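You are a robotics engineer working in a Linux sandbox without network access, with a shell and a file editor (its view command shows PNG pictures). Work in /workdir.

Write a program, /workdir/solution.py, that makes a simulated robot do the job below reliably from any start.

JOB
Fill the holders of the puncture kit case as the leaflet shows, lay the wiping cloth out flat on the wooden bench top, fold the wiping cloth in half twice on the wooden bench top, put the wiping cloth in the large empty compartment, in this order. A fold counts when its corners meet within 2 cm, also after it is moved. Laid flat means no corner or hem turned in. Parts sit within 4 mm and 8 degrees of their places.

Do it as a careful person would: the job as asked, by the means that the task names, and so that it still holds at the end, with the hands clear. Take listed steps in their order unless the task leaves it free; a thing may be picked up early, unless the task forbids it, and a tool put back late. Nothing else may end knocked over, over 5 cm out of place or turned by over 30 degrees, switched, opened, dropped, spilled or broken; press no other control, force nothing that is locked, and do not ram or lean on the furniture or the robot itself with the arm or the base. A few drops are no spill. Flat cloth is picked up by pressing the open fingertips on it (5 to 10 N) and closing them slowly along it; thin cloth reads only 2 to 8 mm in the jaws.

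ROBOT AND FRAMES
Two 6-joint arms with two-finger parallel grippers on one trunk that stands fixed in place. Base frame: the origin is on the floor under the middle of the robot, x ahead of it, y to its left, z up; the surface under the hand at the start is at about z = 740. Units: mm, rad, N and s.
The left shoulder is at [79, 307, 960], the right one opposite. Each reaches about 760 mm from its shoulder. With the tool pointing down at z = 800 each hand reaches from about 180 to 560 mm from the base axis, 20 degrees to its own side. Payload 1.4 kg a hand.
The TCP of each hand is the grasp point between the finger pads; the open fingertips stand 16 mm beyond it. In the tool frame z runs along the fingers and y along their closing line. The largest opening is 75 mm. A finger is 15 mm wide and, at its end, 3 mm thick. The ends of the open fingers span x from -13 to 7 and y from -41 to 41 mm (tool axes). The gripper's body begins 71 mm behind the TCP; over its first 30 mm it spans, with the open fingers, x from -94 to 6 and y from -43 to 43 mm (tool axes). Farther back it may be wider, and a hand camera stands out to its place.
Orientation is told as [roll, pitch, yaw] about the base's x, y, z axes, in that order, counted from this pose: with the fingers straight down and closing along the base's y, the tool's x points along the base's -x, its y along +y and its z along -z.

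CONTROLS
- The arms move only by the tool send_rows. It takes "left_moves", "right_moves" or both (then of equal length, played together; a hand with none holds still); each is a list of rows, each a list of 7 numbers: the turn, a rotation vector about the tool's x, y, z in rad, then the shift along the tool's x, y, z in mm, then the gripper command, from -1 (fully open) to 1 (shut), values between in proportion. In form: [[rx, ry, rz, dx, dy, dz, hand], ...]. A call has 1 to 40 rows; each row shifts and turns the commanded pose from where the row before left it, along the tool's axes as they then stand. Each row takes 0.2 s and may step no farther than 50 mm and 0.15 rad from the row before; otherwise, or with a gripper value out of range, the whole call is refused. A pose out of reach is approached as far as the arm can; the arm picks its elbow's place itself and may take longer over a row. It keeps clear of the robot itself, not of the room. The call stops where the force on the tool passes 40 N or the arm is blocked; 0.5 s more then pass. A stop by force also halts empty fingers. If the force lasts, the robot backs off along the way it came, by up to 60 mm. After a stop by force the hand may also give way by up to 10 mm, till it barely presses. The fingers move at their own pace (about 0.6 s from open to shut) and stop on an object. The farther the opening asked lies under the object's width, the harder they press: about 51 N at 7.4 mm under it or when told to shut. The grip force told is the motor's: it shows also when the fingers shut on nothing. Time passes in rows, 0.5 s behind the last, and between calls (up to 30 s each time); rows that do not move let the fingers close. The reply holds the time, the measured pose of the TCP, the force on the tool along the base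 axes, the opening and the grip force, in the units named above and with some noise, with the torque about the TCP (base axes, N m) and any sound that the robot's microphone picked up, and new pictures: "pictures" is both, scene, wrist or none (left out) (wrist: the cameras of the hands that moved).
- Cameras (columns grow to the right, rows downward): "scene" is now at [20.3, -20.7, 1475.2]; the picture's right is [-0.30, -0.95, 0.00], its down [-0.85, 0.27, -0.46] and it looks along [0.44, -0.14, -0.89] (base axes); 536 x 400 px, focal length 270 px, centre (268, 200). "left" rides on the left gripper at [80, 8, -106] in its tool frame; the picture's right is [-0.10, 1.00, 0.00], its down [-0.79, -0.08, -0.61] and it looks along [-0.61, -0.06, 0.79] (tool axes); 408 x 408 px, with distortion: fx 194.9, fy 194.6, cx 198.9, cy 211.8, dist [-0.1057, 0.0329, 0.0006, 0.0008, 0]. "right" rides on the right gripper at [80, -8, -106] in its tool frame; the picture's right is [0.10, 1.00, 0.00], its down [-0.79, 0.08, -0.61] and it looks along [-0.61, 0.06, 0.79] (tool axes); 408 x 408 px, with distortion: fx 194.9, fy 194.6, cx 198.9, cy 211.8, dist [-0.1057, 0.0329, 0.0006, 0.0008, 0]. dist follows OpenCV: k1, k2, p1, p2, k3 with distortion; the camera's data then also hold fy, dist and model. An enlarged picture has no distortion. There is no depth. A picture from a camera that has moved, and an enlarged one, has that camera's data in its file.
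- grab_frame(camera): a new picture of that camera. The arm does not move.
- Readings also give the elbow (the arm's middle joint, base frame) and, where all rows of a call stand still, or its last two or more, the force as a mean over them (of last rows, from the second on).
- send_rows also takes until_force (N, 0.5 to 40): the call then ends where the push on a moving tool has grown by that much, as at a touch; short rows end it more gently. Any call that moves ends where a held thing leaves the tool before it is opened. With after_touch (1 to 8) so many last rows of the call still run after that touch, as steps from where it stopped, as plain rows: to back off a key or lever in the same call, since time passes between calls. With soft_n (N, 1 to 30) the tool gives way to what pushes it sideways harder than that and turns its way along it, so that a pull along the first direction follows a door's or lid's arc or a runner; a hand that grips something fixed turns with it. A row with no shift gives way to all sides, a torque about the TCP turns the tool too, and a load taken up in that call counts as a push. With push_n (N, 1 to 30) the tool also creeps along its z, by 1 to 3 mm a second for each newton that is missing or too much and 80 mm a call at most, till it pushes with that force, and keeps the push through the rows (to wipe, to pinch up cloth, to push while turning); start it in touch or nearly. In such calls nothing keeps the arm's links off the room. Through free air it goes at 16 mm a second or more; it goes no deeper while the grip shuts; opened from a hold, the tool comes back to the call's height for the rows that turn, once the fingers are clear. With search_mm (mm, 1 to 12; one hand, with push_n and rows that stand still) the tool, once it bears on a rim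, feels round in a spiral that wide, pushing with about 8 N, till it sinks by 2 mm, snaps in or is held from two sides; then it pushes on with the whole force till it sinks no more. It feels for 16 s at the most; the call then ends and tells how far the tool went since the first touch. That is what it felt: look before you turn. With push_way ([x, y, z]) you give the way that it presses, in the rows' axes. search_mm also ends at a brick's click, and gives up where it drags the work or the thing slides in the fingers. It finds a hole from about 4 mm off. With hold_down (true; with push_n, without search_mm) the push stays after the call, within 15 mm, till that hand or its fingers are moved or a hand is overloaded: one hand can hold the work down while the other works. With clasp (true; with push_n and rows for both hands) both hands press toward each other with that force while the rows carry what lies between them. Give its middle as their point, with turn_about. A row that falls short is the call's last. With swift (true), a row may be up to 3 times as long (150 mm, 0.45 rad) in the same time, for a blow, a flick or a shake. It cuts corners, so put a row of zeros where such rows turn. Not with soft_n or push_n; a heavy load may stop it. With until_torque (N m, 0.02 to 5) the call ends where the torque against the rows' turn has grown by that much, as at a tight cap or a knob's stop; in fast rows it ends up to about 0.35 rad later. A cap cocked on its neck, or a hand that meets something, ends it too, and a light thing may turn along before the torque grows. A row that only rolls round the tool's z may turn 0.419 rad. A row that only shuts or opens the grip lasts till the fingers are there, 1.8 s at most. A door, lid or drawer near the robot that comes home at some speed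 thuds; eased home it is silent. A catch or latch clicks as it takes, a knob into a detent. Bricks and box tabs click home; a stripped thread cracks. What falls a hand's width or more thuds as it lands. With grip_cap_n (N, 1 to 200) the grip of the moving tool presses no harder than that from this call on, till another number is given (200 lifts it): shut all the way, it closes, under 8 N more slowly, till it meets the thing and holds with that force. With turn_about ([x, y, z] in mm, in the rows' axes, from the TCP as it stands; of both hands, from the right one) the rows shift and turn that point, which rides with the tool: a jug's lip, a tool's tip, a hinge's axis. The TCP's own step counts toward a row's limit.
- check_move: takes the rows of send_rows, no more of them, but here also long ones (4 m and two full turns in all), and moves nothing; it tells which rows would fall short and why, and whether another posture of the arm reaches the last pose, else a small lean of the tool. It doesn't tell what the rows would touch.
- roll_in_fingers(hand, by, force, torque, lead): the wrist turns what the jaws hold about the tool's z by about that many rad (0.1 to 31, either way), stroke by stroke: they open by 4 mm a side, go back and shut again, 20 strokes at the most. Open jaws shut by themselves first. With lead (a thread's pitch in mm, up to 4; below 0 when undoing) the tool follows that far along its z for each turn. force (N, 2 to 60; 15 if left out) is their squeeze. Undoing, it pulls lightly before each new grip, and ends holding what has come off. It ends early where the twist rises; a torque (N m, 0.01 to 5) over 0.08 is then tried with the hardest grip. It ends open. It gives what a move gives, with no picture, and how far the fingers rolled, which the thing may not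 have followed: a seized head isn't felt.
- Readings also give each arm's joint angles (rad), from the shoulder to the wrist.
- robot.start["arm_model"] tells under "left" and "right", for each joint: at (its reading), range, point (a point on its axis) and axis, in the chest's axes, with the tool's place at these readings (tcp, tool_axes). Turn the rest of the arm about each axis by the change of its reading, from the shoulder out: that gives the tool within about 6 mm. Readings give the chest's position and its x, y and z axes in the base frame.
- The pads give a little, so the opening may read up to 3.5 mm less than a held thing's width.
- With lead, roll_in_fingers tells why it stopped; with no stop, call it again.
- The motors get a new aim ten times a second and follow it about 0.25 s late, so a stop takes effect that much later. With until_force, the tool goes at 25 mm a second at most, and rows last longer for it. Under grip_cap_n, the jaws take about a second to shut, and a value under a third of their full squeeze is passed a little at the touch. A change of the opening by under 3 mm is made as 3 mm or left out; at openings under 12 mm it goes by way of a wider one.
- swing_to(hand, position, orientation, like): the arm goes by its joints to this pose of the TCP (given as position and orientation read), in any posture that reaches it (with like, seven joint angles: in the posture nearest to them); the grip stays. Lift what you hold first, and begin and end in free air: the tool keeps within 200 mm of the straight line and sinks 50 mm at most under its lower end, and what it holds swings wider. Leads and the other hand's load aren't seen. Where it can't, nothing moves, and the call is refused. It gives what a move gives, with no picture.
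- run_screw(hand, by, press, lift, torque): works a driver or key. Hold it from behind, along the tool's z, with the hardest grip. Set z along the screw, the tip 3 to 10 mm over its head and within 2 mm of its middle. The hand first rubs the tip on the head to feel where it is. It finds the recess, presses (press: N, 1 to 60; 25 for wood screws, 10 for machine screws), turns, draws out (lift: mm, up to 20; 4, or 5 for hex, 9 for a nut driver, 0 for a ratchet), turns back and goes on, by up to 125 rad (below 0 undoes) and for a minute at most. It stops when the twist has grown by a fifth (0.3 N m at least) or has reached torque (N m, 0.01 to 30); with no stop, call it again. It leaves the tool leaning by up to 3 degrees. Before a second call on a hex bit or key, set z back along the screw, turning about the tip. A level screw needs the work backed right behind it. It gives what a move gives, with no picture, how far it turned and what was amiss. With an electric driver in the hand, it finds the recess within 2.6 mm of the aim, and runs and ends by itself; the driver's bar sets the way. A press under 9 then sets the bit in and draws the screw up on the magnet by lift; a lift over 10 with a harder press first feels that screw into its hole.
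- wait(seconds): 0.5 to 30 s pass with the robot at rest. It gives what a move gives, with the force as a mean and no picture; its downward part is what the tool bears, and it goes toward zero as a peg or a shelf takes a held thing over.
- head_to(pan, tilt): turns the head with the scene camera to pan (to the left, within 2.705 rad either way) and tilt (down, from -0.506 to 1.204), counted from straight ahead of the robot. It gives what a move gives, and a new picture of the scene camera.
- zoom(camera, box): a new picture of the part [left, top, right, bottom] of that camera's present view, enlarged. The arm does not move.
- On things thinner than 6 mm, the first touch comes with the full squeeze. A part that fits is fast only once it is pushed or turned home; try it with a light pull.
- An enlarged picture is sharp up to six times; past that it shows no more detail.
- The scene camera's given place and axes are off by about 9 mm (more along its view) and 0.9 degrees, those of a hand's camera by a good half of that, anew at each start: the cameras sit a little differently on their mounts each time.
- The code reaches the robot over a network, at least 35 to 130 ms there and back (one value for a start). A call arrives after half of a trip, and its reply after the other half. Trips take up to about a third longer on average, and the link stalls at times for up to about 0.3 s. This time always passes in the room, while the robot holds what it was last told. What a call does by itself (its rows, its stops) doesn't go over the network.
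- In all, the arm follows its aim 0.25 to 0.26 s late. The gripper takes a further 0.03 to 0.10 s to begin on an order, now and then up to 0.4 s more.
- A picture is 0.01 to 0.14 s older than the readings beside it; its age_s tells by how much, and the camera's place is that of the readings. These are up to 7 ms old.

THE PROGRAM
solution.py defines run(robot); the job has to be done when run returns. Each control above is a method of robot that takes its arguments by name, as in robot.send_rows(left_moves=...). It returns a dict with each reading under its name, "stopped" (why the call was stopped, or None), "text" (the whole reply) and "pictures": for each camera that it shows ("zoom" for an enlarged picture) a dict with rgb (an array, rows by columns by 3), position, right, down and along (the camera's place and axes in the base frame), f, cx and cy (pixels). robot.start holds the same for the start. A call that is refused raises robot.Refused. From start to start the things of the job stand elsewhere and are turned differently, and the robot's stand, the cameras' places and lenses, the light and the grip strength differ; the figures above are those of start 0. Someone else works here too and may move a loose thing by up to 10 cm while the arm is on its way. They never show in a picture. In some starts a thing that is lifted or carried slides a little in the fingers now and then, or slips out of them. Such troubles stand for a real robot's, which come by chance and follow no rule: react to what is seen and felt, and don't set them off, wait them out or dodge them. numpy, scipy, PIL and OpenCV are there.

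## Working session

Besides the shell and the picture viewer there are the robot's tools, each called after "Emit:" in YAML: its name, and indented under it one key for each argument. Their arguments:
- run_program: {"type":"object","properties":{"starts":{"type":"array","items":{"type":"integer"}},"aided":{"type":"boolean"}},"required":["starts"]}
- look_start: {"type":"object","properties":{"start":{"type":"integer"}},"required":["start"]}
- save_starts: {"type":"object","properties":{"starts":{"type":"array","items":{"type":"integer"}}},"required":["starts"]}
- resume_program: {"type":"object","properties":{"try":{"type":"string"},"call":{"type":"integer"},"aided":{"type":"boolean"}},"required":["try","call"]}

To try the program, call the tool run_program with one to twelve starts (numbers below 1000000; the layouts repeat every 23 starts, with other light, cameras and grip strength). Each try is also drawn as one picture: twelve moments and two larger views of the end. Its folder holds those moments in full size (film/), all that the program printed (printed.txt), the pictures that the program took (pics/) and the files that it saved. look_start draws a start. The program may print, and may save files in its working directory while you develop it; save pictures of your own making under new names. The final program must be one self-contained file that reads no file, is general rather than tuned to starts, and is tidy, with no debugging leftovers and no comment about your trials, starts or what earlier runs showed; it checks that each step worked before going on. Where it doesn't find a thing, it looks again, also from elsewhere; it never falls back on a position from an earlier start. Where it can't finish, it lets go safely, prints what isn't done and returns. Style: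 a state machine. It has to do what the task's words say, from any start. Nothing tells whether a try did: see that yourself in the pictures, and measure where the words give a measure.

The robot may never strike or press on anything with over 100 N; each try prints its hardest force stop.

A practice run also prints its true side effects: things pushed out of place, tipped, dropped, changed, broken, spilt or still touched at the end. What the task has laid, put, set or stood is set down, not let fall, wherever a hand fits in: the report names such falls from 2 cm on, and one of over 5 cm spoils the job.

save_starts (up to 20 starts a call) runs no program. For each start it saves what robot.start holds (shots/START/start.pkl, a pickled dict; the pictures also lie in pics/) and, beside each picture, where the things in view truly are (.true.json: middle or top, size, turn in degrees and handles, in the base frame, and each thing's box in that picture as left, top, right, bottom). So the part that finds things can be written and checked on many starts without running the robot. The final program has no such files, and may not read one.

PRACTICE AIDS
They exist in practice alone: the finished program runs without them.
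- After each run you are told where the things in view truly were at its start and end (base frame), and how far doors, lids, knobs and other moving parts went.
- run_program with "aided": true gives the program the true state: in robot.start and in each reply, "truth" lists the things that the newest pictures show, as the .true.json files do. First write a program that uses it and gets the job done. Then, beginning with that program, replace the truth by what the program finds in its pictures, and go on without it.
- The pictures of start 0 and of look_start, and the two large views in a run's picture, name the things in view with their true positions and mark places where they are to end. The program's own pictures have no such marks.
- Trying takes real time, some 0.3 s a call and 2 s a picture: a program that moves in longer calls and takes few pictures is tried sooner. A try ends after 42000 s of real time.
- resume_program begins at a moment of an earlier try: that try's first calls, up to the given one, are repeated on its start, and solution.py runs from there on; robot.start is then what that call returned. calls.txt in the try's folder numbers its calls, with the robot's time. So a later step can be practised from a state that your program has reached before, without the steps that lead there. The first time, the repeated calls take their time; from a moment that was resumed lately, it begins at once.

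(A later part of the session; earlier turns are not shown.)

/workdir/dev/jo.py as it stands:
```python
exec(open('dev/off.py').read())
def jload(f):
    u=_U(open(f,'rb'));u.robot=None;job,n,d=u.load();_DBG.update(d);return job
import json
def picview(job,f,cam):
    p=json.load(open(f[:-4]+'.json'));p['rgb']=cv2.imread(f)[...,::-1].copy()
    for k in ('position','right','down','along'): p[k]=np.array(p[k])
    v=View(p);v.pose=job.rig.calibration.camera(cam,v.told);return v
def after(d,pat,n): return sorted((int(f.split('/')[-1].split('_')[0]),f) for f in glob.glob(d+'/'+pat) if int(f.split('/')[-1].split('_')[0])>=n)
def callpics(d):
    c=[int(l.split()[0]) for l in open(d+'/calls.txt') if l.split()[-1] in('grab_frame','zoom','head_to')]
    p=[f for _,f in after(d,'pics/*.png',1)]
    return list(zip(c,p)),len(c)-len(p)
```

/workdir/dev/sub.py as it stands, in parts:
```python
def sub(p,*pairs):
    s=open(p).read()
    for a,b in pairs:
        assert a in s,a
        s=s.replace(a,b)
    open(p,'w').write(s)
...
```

```bash
cd /workdir && cat dev/sub.py; python3 - <<'E'
exec(open('dev/sub.py').read())
import inspect
E
cat src/85_clothhands.py src/87_clothwork.py
```

```text
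def sub(p,*pairs):
    s=open(p).read()
    for a,b in pairs:
        assert a in s,a
        s=s.replace(a,b)
    open(p,'w').write(s)
def between(p,a,b,new):
    s=open(p).read();i=s.index(a);j=s.index(b,i) if b else len(s)
    open(p,'w').write(s[:i]+new+s[j:])


Grip = namedtuple("Grip", "cost tool yaw tilt")


class ClothHands:
    """Pinches the cloth with one hand or both, carries it and lays it down."""
    PRESS = 8.5

    def __init__(self, rig):
        self.rig, self.grips, self.room = rig, {}, 12

    def holds(self, hand):
        return hand in self.grips and 1.0 < self.rig.width(hand) < 16

    # Postures

    def _reaches(self, hand, T):
        return reach_margin(hand, T) > -0.1 and self.rig.margin(hand, T, 15) > 0.08

    def _choices(self, options):
        """Choices of a grip for each hand with which the arms stay apart, the best first."""
        for grips in sorted(product(*options.values()), key=lambda grips: sum(grip.cost for grip in grips)):
            choice = dict(zip(options, grips))
            tools = [choice[hand].tool for hand in HANDS if hand in choice]
            readings = map(self.rig.calibration.reading_for, HANDS, tools)
            if len(tools) == 1 or arms_gap(*tools) > self.room and arms_gap(*readings) > self.room + 2:
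                yield choice

    def _upright(self, hand, place, yaw):
        """Postures with both fingertips on the bench, the least tilted first."""
        for tilt in sorted(np.arange(-0.48, 0.81, 0.08), key=abs):
            T = tips_pose(place, yaw, tilt)
            if self._reaches(hand, T) and self._reaches(hand, shifted(T, EZ * 30)):
                yield Grip(3 * tilt ** 2 + 0.1 * abs(wrap(yaw - bearing(hand, place))), T, yaw, tilt)

    def _pinching(self, hand, place, across, freedom, skew):
        for off, flip in product(np.unique(np.linspace(-freedom, freedom, 7)), (-1, 1)):
            yaw = wrap(heading(across) + off + flip * np.pi / 2)
            for grip in self._upright(hand, place, yaw + skew):
                yield grip._replace(cost=grip.cost + abs(off), yaw=yaw)

    def _holding(self, hand, grip, place, turn, lean):
        """Postures with the fingertips at a place; they cost the more, the farther they are from the lean asked for."""
        yaw = grip.yaw + turn
        best_tilt, best_sway = grip.tilt + lean @ level(yaw), lean @ level(yaw + np.pi / 2)
        tilts = best_tilt + np.arange(-0.3, 0.9, 0.1)
        for tilt in tilts[(tilts > -0.52) & (tilts < min(0.8 + (place[2] - BENCH_Z) / 200, 1.2))]:
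            for sway in sorted(np.arange(-1.0, 1.05, 0.1), key=lambda sway: abs(sway - best_sway)):
                T = tips_pose(place, yaw, tilt, sway)
                if self._reaches(hand, T) and over_bench(T) > 6:
                    yield Grip(2 * (tilt - best_tilt) ** 2 + (sway - best_sway) ** 2, T, yaw, tilt)
                    break

    def _station(self, grips, places, turn=0.0, lean=0 * EZ):
        return next(self._choices({hand: list(self._holding(hand, grips[hand], place, turn, lean))
                                   for hand, place in places.items()}), None)

    def plan(self, places, across, freedom=0.0, stations=(), skews=(0.0, 0.0)):
        """The best grips at places that close about along a direction and can be taken through stations, or None.

        Where the cloth lies askew, so does the grip, and it is turned straight on the way to the first station.
        """
        options = {hand: list(self._pinching(hand, places[hand], across, freedom, skew))
                   for hand, skew in zip(places, skews)}
        for self.room in (40, 12):
            tried = Counter()
            for grips in self._choices(options):
                facing = tuple(level(grip.yaw) @ np.cross(EZ, across) > 0 for grip in grips.values())
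                tried[facing] += 1
                if tried[facing] in (1, 4, 12) and all(self._station(grips, *station) for station in stations):
                    return grips
        return None

    def _track(self, paths, off):
        """Postures for as much of their paths as the fingertips can follow on the bench; two hands lean apart."""
        track = []
        for places in zip(*paths.values()):
            options = {}
            for hand, place in zip(paths, places):
                grip = Grip(0, None, bearing(hand, paths[hand][0]) + off * SIDE[hand], 0)
                options[hand] = (islice(self._upright(hand, place, grip.yaw), 1) if len(paths) == 1
                                 else self._holding(hand, grip, place, 0, -EY * SIDE[hand] * 0.45))
            track.append(next(self._choices(options), None))
            if track[-1] is None:
                return track[:-1]
        return track

    # Moves

    def hover(self, cloth, grips, opening, sight):
        """Bring the open fingers over their grips; gives these as the hands' own cameras place them."""
        rig = self.rig
        if grips is None:
            raise Setback("the cloth is out of reach")
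        rig.jaws.update(dict.fromkeys(grips, opening))
        rise = max(28, *(BENCH_Z + 140 - apply(grip.tool, CAMERA)[2] for grip in grips.values()))
        self._approach({hand: shifted(grip.tool, EZ * rise) for hand, grip in grips.items()})
        sighted = {}
        for hand, grip in grips.items():
            shift = cloth.shift_in(rig.look(hand), at_height(apply(grip.tool, TIPS), cloth.grid[0, 0, 2]), sight)
            if shift is None:
                raise Setback("the cloth is not where it was seen")
            sighted[hand] = grip._replace(tool=shifted(grip.tool, shift))
        return sighted

    def _press(self, tools, force):
        """Set the fingertips straight down at poses and press; gives the poses that the hands then aim at."""
        rig = self.rig
        rig.go({hand: [shifted(T, EZ * 9)] for hand, T in tools.items()}, 70)
        for hand, T in tools.items():
            rig.ease(hand, shifted(T, EZ * 7), 1.5)
        aims = {hand: pressing(hand, T, force) for hand, T in tools.items()}
        paths = {hand: [shifted(rig.aimed(hand), -EZ * 11)] * 2 + [T] for hand, T in aims.items()}
        rig.go(paths, 50, rest=1, loaded=True)
        for hand in tools: trace_hand(rig, hand, tools[hand])
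        return aims

    def stroke(self, cloth, *paths, sight=150):
        """Draw the cloth along one path or two under the fingertips, which leaves no crease; False if out of reach."""
        self.room = 20
        tracks = [self._track(dict(zip(hands, paths)), off)
                  for hands in combinations(HANDS, len(paths)) for off in np.arange(-0.75, 0.8, 0.25)]
        track = max(tracks, key=lambda t: len(t) - max((g.cost for step in t for g in step.values()), default=0) / 3)
        if len(track) < 2:
            return False
        grips = self.hover(cloth, track[0], 20 if len(paths) == 1 else 3, sight)
        hands = self._press({hand: grip.tool for hand, grip in grips.items()}, 4.5)
        trace("stroke", "both" if len(hands) > 1 else list(hands)[0], len(track), len(paths[0]))
        pressed = {hand: [pressing(hand, step[hand].tool, 4.5) for step in track[1:]] for hand in hands}
        self.rig.move(pressed, 70, rest=1, loaded=True)
        for hand in hands: trace_hand(self.rig, hand)
        self.rig.move({hand: [shifted(self.rig.at(hand), EZ * rise) for rise in (3, 25)] for hand in hands}, 70)
        return True

    def pinch(self, cloth, grips, sight=70, press=PRESS, toward=0 * EZ):
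        """Press the fingers on the cloth, shut them and lift them a little.

        Where layers must not shift, the fingers shut toward the one that pins them down. Fingers that stay
        empty try again, harder and farther that way; gives by how much they were moved.
        """
        rig, way = self.rig, toward * 18
        for force, deeper in ((press, 0), (1.6 * press, 8)):
            tools = {hand: shifted(grip.tool, toward * deeper)
                     for hand, grip in self.hover(cloth, grips, 40.0, sight).items()}
            aims = self._press(tools, force)
            rig.work_jaws(0.0, {hand: shifted(T, way) for hand, T in aims.items()}, grip_cap_n=200)
            rig.move({hand: [shifted(T, way + EZ * 8)] for hand, T in tools.items()}, 70)
            self.grips.update(grips)
            for hand in tools: trace("pinch", hand, grips[hand].yaw, grips[hand].tilt, rig.width(hand))
            grips = {hand: grip for hand, grip in grips.items() if not self.holds(hand)}
            if not grips:
                return toward * deeper
        raise Setback("the fingers did not get hold of the cloth")

    def take_edge(self, cloth, hand, place, inward, stations):
        """Take a folded edge with all its layers: one finger pins them at a place, and the other, a little lower,
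        closes in from outside."""
        grips = self.plan({hand: place - inward * 18}, inward, 0.0, stations)
        for grip in list((grips or {}).values()):
            sway = 0.05 * inward @ level(grip.yaw + np.pi / 2)
            grips[hand] = grip._replace(tool=tips_pose(place - inward * 18, grip.yaw, grip.tilt, sway))
        return self.pinch(cloth, grips, 150, 4.0, inward)

    def _approach(self, targets):
        """Bring hands to poses; two come in from the sides."""
        middle = np.mean([T[:3, 3] for T in targets.values()], 0)
        for hand, T in targets.items():
            out = (T[:3, 3] - middle) * [1, 1, 0]
            self.rig.travel(hand, self._aside(hand, T, unit(out) * max(130 - np.linalg.norm(out), 0)), BENCH_Z + 90)
        self.rig.move({hand: [T] for hand, T in targets.items()}, rest=1)

    def _aside(self, hand, T, way):
        return self.rig.raised(hand, shifted(T, way), T[2, 3] + 25)

    def carry(self, stations, speed=100.0):
        """Take the held places through stations: a point for each hand, how far the hands have turned, and which
        way and how far the fingers lean."""
        choices = [self._station(self.grips, *station) for station in stations]
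        if None in choices:
            raise Setback("the cloth cannot be taken there")
        while choices:
            paths = {hand: [choice[hand].tool for choice in choices] for hand in self.grips}
            stopped = self.rig.move(paths, speed, loaded=len(paths) > 1)
            if not all(self.holds(hand) for hand in paths):
                raise Setback("the cloth slipped from the fingers")
            choices = choices[self.rig.passed(paths):] if stopped else []

    def set_down(self, toward):
        """Lower whatever is still held, drawing it out toward a place, and let go."""
        empty = [hand for hand in self.grips if not self.holds(hand)]
        for hand in empty:
            del self.grips[hand]
            self.rig.set_jaws(hand, 44.0)
            self.rig.park(hand)
        tips = {hand: apply(self.rig.at(hand), TIPS) for hand in self.grips}
        if tips:
            way = toward - np.mean(list(tips.values()), 0)
            for share in np.array([1, 0.5, 0]) * min(-way[2] / 120, 1):
                station = {hand: at_height(tip + way * share, BENCH_Z + 10) for hand, tip in tips.items()}, 0.0
                if self._station(self.grips, *station):
                    self.carry([station])
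                    break
            self.let_go(0 * way)

    def let_go(self, onward, opening=44.0, smooth=False, hands=HANDS):
        """Open the fingers and rise. To smooth the pinched place out, upright fingers press on it as they open."""
        rig = self.rig
        tools = {hand: rig.at(hand) for hand in hands if self.grips.pop(hand, None)}
        starts, ends, aims = dict(tools), {}, {}
        for hand, T in tools.items():
            if smooth and abs(T[2, 1]) < 0.15:
                T = shifted(T, EZ * (BENCH_Z + 2 + 5.5 * abs(T[2, 0]) - apply(T, TIPS)[2]))
                ends[hand] = shifted(T, onward * opening / 2)
                starts[hand], aims[hand] = (pressing(hand, held, 6.0) for held in (T, ends[hand]))
            else:
                aims[hand] = ends[hand] = shifted(T, onward * 8 + EZ * abs(T[2, 1]) * opening / 2)
        rig.move({hand: [T] for hand, T in starts.items()}, 50, loaded=True)
        rig.work_jaws(opening, aims)
        for hand in tools: trace_hand(rig, hand)
        middle = np.mean([T[:3, 3] for T in ends.values()], 0)
        rig.move({hand: [T, shifted(T, EZ * 22), self._aside(hand, shifted(T, EZ * 22), unit(T[:3, 3] - middle) * 60)]
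                  for hand, T in ends.items()}, 80)


# The second fold's half circle: the turn, the rise, the slack in mm, and how far the fingers lean over the cloth.
SWING = ((0, 0.2, 0, 0), (0.3, 0.4, 6, 0), (0.9, 0.5, 10, 0), (1.57, 0.52, 11, 0.1), (2.1, 0.48, 10, 0.3),
         (2.53, 0.4, 7, 0.5), (2.83, 0.3, 4, 0.7), (3.02, 0.18, 2, 0.8), (3.1, 0.1, 0, 0.9), (np.pi, 0.02, 0, 0.9))


class ClothWork:
    """Spreads, folds and stows the cloth, on the free strip of bench beside the parts board."""

    def __init__(self, rig, board):
        self.rig, self.hands, self.board = rig, ClothHands(rig), board
        self.y = min(0.0, apply(board, rectangle(BOARD_HALF))[:, 1].min() - CLOTH_SIDE / 2 - 35)
        self.begin(0)

    def begin(self, sense):
        """Start over. The cloth is best laid out from its near hem, or with a sense of -1 from its far one."""
        self.lays = self.stretches = self.strokes = self.pulls = 0
        self.sense = sense
        self.curl = 0.0  # how much length the corner that comes to lie on top has lost to a curl
        self.turned = 0.0  # how far the hand that holds the first crease has turned since it took it
        self.crease = -EY  # which way the second crease faces

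    def point(self, x, aside, height):
        return np.array([x, self.y + aside, BENCH_Z + height])

    def look(self):
        self.rig.park(*(hand for hand in HANDS if not self.hands.holds(hand)))
        for pan, tilt in HEAD_POSES:
            covered = spot_cloth(self.rig.turn_head(pan, tilt))
            if covered is not None:
                cloth = ClothMap(self.rig.zoom_on(covered[::5], 75), covered.mean(0))
                if cloth.area > 8000:
                    trace_cloth(cloth)
                    return cloth
        raise Setback("the cloth was not found")

    def off_board(self, points):
        """How far points are from the parts board."""
        return outside(self.board, BOARD_HALF, points).min()

    # Spreading

    def spread(self):
        """One step toward a flat cloth; True once it is flat."""
        cloth = self.look()
        if cloth.unevenness < 1.25 + 0.2 * self.strokes + 0.08 * self.lays and self.off_board(cloth.outline) > 0:
            return True
        opened = cloth.area / CLOTH_SIDE ** 2
        hems = sorted((hem for hem in cloth.hems() if hem.flaws < 4.5),
                      key=lambda h: h.flaws + (0.15 + 0.4 * self.sense) * h.outward[0] + 1.5 * h.outward[1] ** 4)[:3]
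        trace("hems", [(round(h.flaws, 1), round(h.outward[0], 1)) for h in hems])
< truncated lines 285-288 >
... opened < 0.7) for hem in hems)):
            self._pull(cloth)
        return False

    def _fetch(self, cloth):
        """Draw the cloth toward the robot by the middle of its near side."""
        side = cloth.side_facing(-EX)
        start = at_height(cloth.hold_near(side.middle, side.outward, 24, 20), BENCH_Z)
        return start[0] > 340 and self.hands.stroke(cloth, np.linspace(start, self.point(265, -20, 0), 6))

    def _stretch(self, cloth):
        """Draw the left and the right side apart where a pleat between them is deepest; False if there is none."""
        left, right = cloth.side_facing(EY).points[::-1], cloth.side_facing(-EY).points
        options = []
        for *shares, inset in ((0.88, 0.88, 20), (0.55, 0.88, 20), (0.88, 0.55, 20), (0.5, 0.5, 20), (0, 0, 10)):
            a, b = (at_height(cloth.hold_near(side[int(share * len(side))], EX, 0, inset), BENCH_Z)
                    for side, share in zip((left, right), shares))
            lack = np.hypot(CLOTH_SIDE - 2 * inset, CLOTH_SIDE * (shares[0] - shares[1])) - np.linalg.norm(a - b)
            leftward = np.clip(self.y + 110 - a[1], 0, lack)
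            options.append((lack, [a, a + unit(a - b) * (leftward + 6)], [b, b + unit(b - a) * (lack - leftward + 6)]))
        trace("CLOTH stretch", [int(p[0]) for p in options])
        self.stretches += 1
        return self.stretches < 6 and any(self.hands.stroke(cloth, *paths) for lack, *paths
                                          in sorted(options, key=itemgetter(0), reverse=True) if 12 < lack < 150)

    def _smooth(self, cloth):
        """Draw the cloth away from its most uneven side, which then trails flat."""
        def roughness(k):
            before, side, after = (cloth.sides[(k + step) % 4] for step in (-1, 0, 1))
            drawn_in = CLOTH_SIDE - min(before.length, after.length)
            return side.sag + drawn_in + 10 * self.sense * side.outward[0] - 6 * side.turns.sum()

        side = cloth.sides[max(range(4), key=roughness) - 2]
        way = side.outward * min(75, self.off_board(side.points + side.outward * 75) + 70)
        way[0] = max(way[0], min(205 - cloth.outline[:, 0].min(), 0))
        start = side.middle - side.outward * 35
        trace("CLOTH smooth", way)
        self.strokes += 1
        return self.strokes < 4 and self.hands.stroke(cloth, [start, start + way])

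    def _drag(self, cloth):
        """Slide the heap sideways past the board by its near right corner, so that the near hem trails straight."""
        inner = cloth.points[(cloth.depth[cloth.mask] > 24) & (outside(self.board, BOARD_HALF, cloth.points) > 30)]
        beyond = apply(self.board, rectangle(BOARD_HALF))[:, 0].max() + 75
        if not len(inner) or cloth.outline[:, 1].max() < self.y + 175 or cloth.outline[:, 0].min() < beyond - 150:
            return False
        start = at_height(inner[(inner @ level(-0.7 * np.pi)).argmax()], BENCH_Z)
        path = np.linspace(start, self.point(min(start[0], 580), -135, 0), 9)
        path[2:, 0] = np.maximum(path[2:, 0], min(beyond, start[0] + 80))
        return start[1] > path[-1, 1] + 30 and self.hands.stroke(cloth, path, sight=70)

    def _pull(self, cloth):
        """Drag the cloth by one corner, so that a hem trails straight behind it."""
        way = level(np.pi * (0.25 if self.sense < 0 and self.pulls % 2 == 0 else -0.75))
        around = 50 if cloth.area < 0.3 * CLOTH_SIDE ** 2 else 16
        self.sense, self.strokes, self.pulls = 0, 0, self.pulls + 1
        for corner in sorted(cloth.corners, key=lambda k: -cloth.outline[k] @ way - 25 * min(cloth.turns[k], 1.4)):
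            tip = cloth.outline[corner]
            outward = unit(tip - cloth.points[np.linalg.norm(cloth.points - tip, axis=1) < 45].mean(0))
            place = cloth.hold_near(tip, outward, 24, around)
            place[2] += (BOARD_TOP - BENCH_Z) * (self.off_board(place) < 12)
            plans = []
            for hand in HANDS:
                trail = self._trailing(hand, place)
                grips = self.hands.plan({hand: place}, outward, 1.2, trail)
                if grips:
                    plans.append((grips[hand].cost + trail[-1][0][hand][1] / 100, grips, trail))
            if plans:
                _, grips, trail = min(plans, key=itemgetter(0))
                self.hands.pinch(cloth, grips)
                self.hands.carry(trail)
                self.hands.let_go(-EY, smooth=True)
                return
        raise Setback("no corner of the cloth is within reach")

    def _trailing(self, hand, start):
        """Stations that draw the cloth out behind a corner; where there is no run-up, it is first lifted back."""
        goal = self.point(370, -125, 0)
        goal[1] = max(goal[1], ARM_BASE[hand][1] - 540)
        path = [start + (goal - start) * share + EZ * height
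                for share, height in ((0.15, 45), (0.5, 45), (1, 20), (1, 8))]
        if np.linalg.norm(goal - start) < 200:
            path[:1] = [goal + [40, 100, 200], goal + [60, 270, 280], goal + [40, 200, 120]]
        return [({hand: point}, 0.0) for point in path]

    def _lay(self, cloth, hem, doubled):
        """Hang the cloth up by the ends of a hem and draw it out over the bench, if the hands can do that.

        A doubled cloth is pinched far from its edges, where the fingers take the top layer alone.
        """
        inset, depth, around = (50, 55, 45) if doubled else (19 if hem.flaws < 1.4 else 45, 32, 19)
        places, skews, span = {}, [], min(len(hem.points) + 20, CLOTH_SIDE)
        for hand in HANDS:
            corner, skew = hem.end_for(hand)
            outward = rot(EZ * skew) @ hem.outward
            on_hem = corner + rot(EZ * skew) @ unit(hem.middle - corner) * inset
            places[hand] = cloth.hold_near(on_hem, outward, depth, around)
            span -= abs(np.cross(places[hand] - corner, outward)[2]) + 2
            skews.append(skew)
        sense, apart = np.sign(hem.outward[0]), places["left"] - places["right"]
        trace("CLOTH lay", skews, span, np.linalg.norm(apart), hem.flaws)
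        stations = self._draping(places, np.cross(unit(apart), EZ) * sense,
                                 CLOTH_SIDE - depth - 10, self.point(400 + (152 - depth) * sense, 0, 0), EX * sense,
                                 np.linalg.norm(apart) - span, 60, ((18, 24), (0, 6)))
        if self.off_board(list(places.values())) < 30 or np.linalg.norm(places["left"] - places["right"]) < 120:
            return False
        grips = self.hands.plan(places, hem.outward, 0.0, [stations[2], stations[-2]], skews)
        if grips:
            self.lays, self.stretches, self.strokes, self.sense = self.lays + 1, 3, 0, sense
            self.hands.pinch(cloth, grips)
            self._drape(stations)
            self.hands.let_go(EX * sense, smooth=True)
        return bool(grips)

    @staticmethod
    def _draping(places, facing, length, end, onward, slack=2, slide=55, ending=((0, 8),)):
        """Stations that hang so long a cloth up from some places, turn it to face onward, and draw it out to an end."""
        start, turn = np.mean(list(places.values()), 0), wrap(heading(onward) - heading(facing))
        top = end - onward * (length + slide) + EZ * (length + 30)
        rising = [(start + EZ * length * 0.5, 0), (at_height((2 * start + top) / 3, top[2]), turn / 3), (top, turn)]
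        slope = [(-length * rest - slide * lag, length * rest + 8)
                 for rest, lag in ((1, 0.85), (0.85, 0.4), (0.5, 0.15), (0.15, 0))]
        sinking = [(end + onward * ahead + EZ * height, turn) for ahead, height in (*slope, *ending)]
        offsets = {hand: place - start - unit(place - start) * slack / 2 for hand, place in places.items()}
        return [({hand: middle + rot(EZ * turned) @ offset for hand, offset in offsets.items()}, turned)
                for middle, turned in rising + sinking]

    def _drape(self, stations):
        self.hands.carry(stations[:3])
        self.rig.robot.wait(seconds=1.0)
        trace_hang(self.rig)
        self.hands.carry(stations[3:])

    # Folding

    def fold_once(self):
        """Lift the cloth by the line that halves it, so that its halves hang together, and lay it down crease first.

        The right hand keeps hold of its end of the crease, where both layers are joined, for the second fold.
        """
        cloth, length = self.look(), CLOTH_SIDE / 2 - 18
        right, left = cloth.box.reshape(2, 2, 3).mean(1)
        along = unit(left - right)
        facing = np.cross(EZ, along)
        self.curl = np.interp(-cloth.depth_at(cloth.box)[0], (2.5, 6), (0, 8))
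        places = {"left": cloth.halfway(left - along * 15, facing) - facing * 1.5,
                  "right": cloth.halfway(right + along * 15, facing)}
        stations = self._draping(places, facing, length, self.point(378, -20, 0), -EX)
        stations[-4:] = [(*station, EX * lean) for station, lean in zip(stations[-4:], (0.27, 0.63, 0.9, 0.9))]
        ends, self.turned, _ = stations[-1]
        swing = self._swinging(ends["right"], ends["left"])
        self.hands.pinch(cloth, self.hands.plan(places, facing, 0.0, stations[2::5] + swing[3::3]), 180)
        self._drape(stations)
        tc(self.rig, "laid")
        self.hands.let_go(-EX, 20, hands=["left"])

    def fold_twice(self):
        """Swing the right end of the crease round onto its left end."""
        cloth, hand = self.look(), "right"
        left, right = cloth.side_facing(-EX).ends
        along = unit(cloth.box[2] - cloth.box[1])
        inward = np.cross(along, EZ)
        if not self.hands.holds(hand):
            self.turned = 0.0
            swing = self._swinging(right, left)
            self.hands.take_edge(cloth, hand, right + along * 20 + inward * 18, inward, swing[3::3])
        start = at_height(apply(self.rig.at(hand), TIPS), left[2])
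        end = left - along * (V.get("short", 7.5) - self.curl) + inward * V.get("in2", 16) + EZ * 10
        trace_swing(self, cloth, start)
        self.hands.carry(self._swinging(start, end)[:6], 80)
        self.rig.robot.wait(seconds=0.5)
        trace_wide(self.rig, hand)
        shift = cloth.shift_in(self.rig.look(hand), left, 55)
        self.hands.carry(self._swinging(start, end + (0 if shift is None else shift))[6:], 60)
        trace_views(self.rig, "down")
        self.hands.let_go(-inward, 20)

    def _swinging(self, start, end):
        """Stations on a half circle that leans over the open side, so that the free corners trail into place."""
        stations = []
        for turn, rise, slack, sway in SWING:
            outward = level(heading(start - end) + turn)
            way = (outward * np.cos(rise) + EZ * np.sin(rise)) * (np.linalg.norm(end - start) / 2 - slack)
            lean = outward * rise + np.cross(outward, EZ) * sway
            stations.append(({"right": (start + end) / 2 + way}, self.turned + turn, lean))
        return stations

    # Stowing

    @staticmethod
    def _compartment(case):
        """The middle of the compartment's floor, with its x axis pointing away from the robot."""
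        return pose(rot(EZ * heading(case[:3, 0] * np.sign(case[0, 0]))), apply(case, [COMPARTMENT_X, 0, CASE_FLOOR]))

    def stow(self):
        """Draw the folded cloth by its closed corner over the case's wall and into the compartment."""
        cloth, hand, frame = self.look(), "right", self._compartment(self.rig.calibration.case())
        crease = cloth.side_facing(self.crease)
        facing = unit(crease.outward - crease.along)
        held = cloth.box[(cloth.box @ facing).argmax()] - facing * 25
        off_wall = np.abs(apply(inverse(frame), np.linspace(held, held + facing * 38, 5))).max(1) - COMPARTMENT_HALF - 2
        if np.abs(off_wall).min() < 14:
            raise Setback("the case's wall leaves no room to take the cloth's corner")
        held[2] += CASE_FLOOR * (off_wall[0] < 0)
        stations = self._towing(hand, held, facing, frame)
        self.hands.take_edge(cloth, hand, held, -facing, stations)
        in_hand = crease.outward @ self.rig.at(hand)[:3, :3]
        try:
            trace_tow(self, stations)
            self.hands.carry(stations, 80)
            self.hands.carry([({hand: self._clearing(hand, frame) + EZ * 8}, stations[-1][1])], 50)
            trace_towed(self, 13)
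        finally:
            self.crease = self.rig.at(hand)[:3, :3] @ in_hand
        self.hands.let_go(0 * EX, 30)

    @staticmethod
    def _towing(hand, start, facing, frame):
        """Stations on a curve over the wall. The hand turns with the trailing cloth, and at last onto the diagonal."""
        end, diagonal = apply(frame, [-48, -53, 0]), heading(frame[:3, 0]) - 0.75 * np.pi
        run = min(np.linalg.norm(end - start) / 2, 200)
        gate, bend = (end - level(diagonal + V.get("W", 0.17)) * run * share for share in (1, 1.3))
        path = [(1 - t) ** 2 * start + 2 * t * (1 - t) * bend + t ** 2 * gate for t in np.linspace(0, 1, 61)]
        path += list(np.linspace(gate, end, 61)[1:])
        tail, stations = start - facing * 95, []
        for step, point in enumerate(path):
            tail = point - unit(point - tail) * 95
            yaw = np.interp(step, (70, 110), (heading(point - tail), diagonal - V.get("Y", 0.05)))
            height = min(np.interp(step, (0, 40, 60, 100, 120), (12, 25, 50, 45, 12)), 12 + run / 2)
            stations.append(({hand: point + EZ * height}, wrap(yaw - heading(facing))))
        return stations[10::10]

    def _clearing(self, hand, frame):
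        """Where the held corner has to go on to, for the corners that trail behind it to come clear of the walls."""
        points = self._lying(self.rig.zoom_on(frame[:3, 3], 160), frame)
        if points is None:
            raise Setback("the cloth has not come into the compartment")
        held, last = apply(inverse(frame) @ self.rig.at(hand), TIPS) * [1, 1, 0], points[points.sum(1).argmax()]
        pull = np.interp(last.max() - COMPARTMENT_HALF, (-16, 4), (3, 25))
        trace("CLOTH clear %d %d; %d %d; %d" % (*held[:2], *last[:2], pull))
        return apply(frame, np.maximum(held + unit(held - last) * pull, 22 - COMPARTMENT_HALF))

    @staticmethod
    def _lying(view, frame):
        """The points that the cloth covers in a view, in the compartment's frame; None if it does not reach in."""
        cloth = ClothMap(view, frame[:3, 3], 220, frame[2, 3] + 14)
        points = apply(inverse(frame), cloth.points) * [1, 1, 0]
        trace_lying(cloth, points)
        return points if (np.abs(points).max(1) < 70).sum() > 1500 else None

    def overhang(self, view, case):
        """How far the cloth still trails over the walls, or None if it is not in the compartment at all.

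        Its leading corners may lean on the walls ahead of it.
        """
        points = self._lying(view, self._compartment(case))
        return None if points is None else max(points.max(), -points.min() - 25) - COMPARTMENT_HALF
```

```bash
cd /workdir && cat dev/ue.py dev/um.py | cut -c1-260; ls runs/128_start183/pics/*.png | xargs -n1 basename | tail -42 | tr '\n' ' '
```

```text
# unaided runs: flat cloth and final case, small
exec(open('dev/jo.py').read())
ims=[]
for d in sys.argv[1:]:
    cp,dd=callpics(d);z=[p for c,p in cp if 'zoom' in p]
    def area(f):
        im=cv2.imread(f);return im,largest(cloth_mask(cv2.GaussianBlur(im[...,::-1].astype(np.float32),(0,0),.8),np.ones(im.shape[:2],bool),1.0))
    im,m=area(z[-9]);y,x=np.nonzero(m);c=np.array([x.min()+x.max(),y.min()+y.max()])/2;r=max(np.ptp(x),np.ptp(y))*.53
    s=140/r;a=cv2.warpAffine(im,np.array([[s,0,140-s*c[0]],[0,s,140-s*c[1]]]),(280,280),flags=cv2.INTER_AREA)
    im=cv2.imread(z[-4]);h,w=im.shape[:2];s=280/h;b=cv2.warpAffine(cv2.GaussianBlur(im,(0,0),.7),np.array([[s,0,115-s*w/2],[0,s,0]]),(230,280))
    cv2.putText(a,d[-3:],(2,14),0,.5,(0,0,0));ims.append(np.hstack([a,b]))
while len(ims)%3: ims.append(0*ims[0])
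cv2.imwrite('tmp/m.png',np.vstack([np.hstack(ims[i:i+3]) for i in range(0,len(ims),3)]))
# unaided runs: flat, strip, packet, final zooms
exec(open('dev/jo.py').read())
ims=[];L=[]
for d in sys.argv[1:]:
    cp,dd=callpics(d);z=[p for c,p in cp if 'zoom' in p]
    for i in (-9,-7,-5,-4):
        im=cv2.imread(z[i]);m=largest(cloth_mask(cv2.GaussianBlur(im[...,::-1].astype(np.float32),(0,0),.8),np.ones(im.shape[:2],bool),1.0))
        y,x=np.nonzero(m);c=np.array([x.min()+x.max(),y.min()+y.max()])/2;r=max(np.ptp(x),np.ptp(y))*.56
        s=160/r;ims.append(cv2.warpAffine(im,np.array([[s,0,160-s*c[0]],[0,s,160-s*c[1]]]),(320,320),flags=cv2.INTER_CUBIC))
        cv2.putText(ims[-1],d[-3:],(2,14),0,.5,(0,0,0))
cv2.imwrite('tmp/m.png',np.vstack([np.hstack(ims[i:i+4]) for i in range(0,len(ims),4)]))
481_scene.png 482_scene.png 483_zoom.png 486_right.png 493_scene.png 494_scene.png 495_zoom.png 499_left.png 500_right.png 509_scene.png 510_scene.png 511_zoom.png 512_scene.png 513_scene.png 514_zoom.png 519_left.png 520_right.png 534_scene.png 535_scene.png 536_zoom.png 537_scene.png 538_scene.png 539_zoom.png 542_right.png 548_scene.png 549_scene.png 550_zoom.png 552_right.png 554_scene.png 555_scene.png 556_zoom.png 559_right.png 567_zoom.png 573_right.png 575_right.png 583_right.png 585_zoom.png 586_scene.png 587_scene.png 588_zoom.png 589_zoom.png 590_zoom.png 
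```

```bash
cd /workdir && sed -i 's/z\[-9\]/z[-10]/' dev/ue.py && sed -i 's/(-9,-7,-5,-4)/(-10,-8,-6,-4)/' dev/um.py && python3 dev/um.py runs/128_start183 runs/128_start175 runs/128_start173 runs/128_start180
```

```text
(no output)
```

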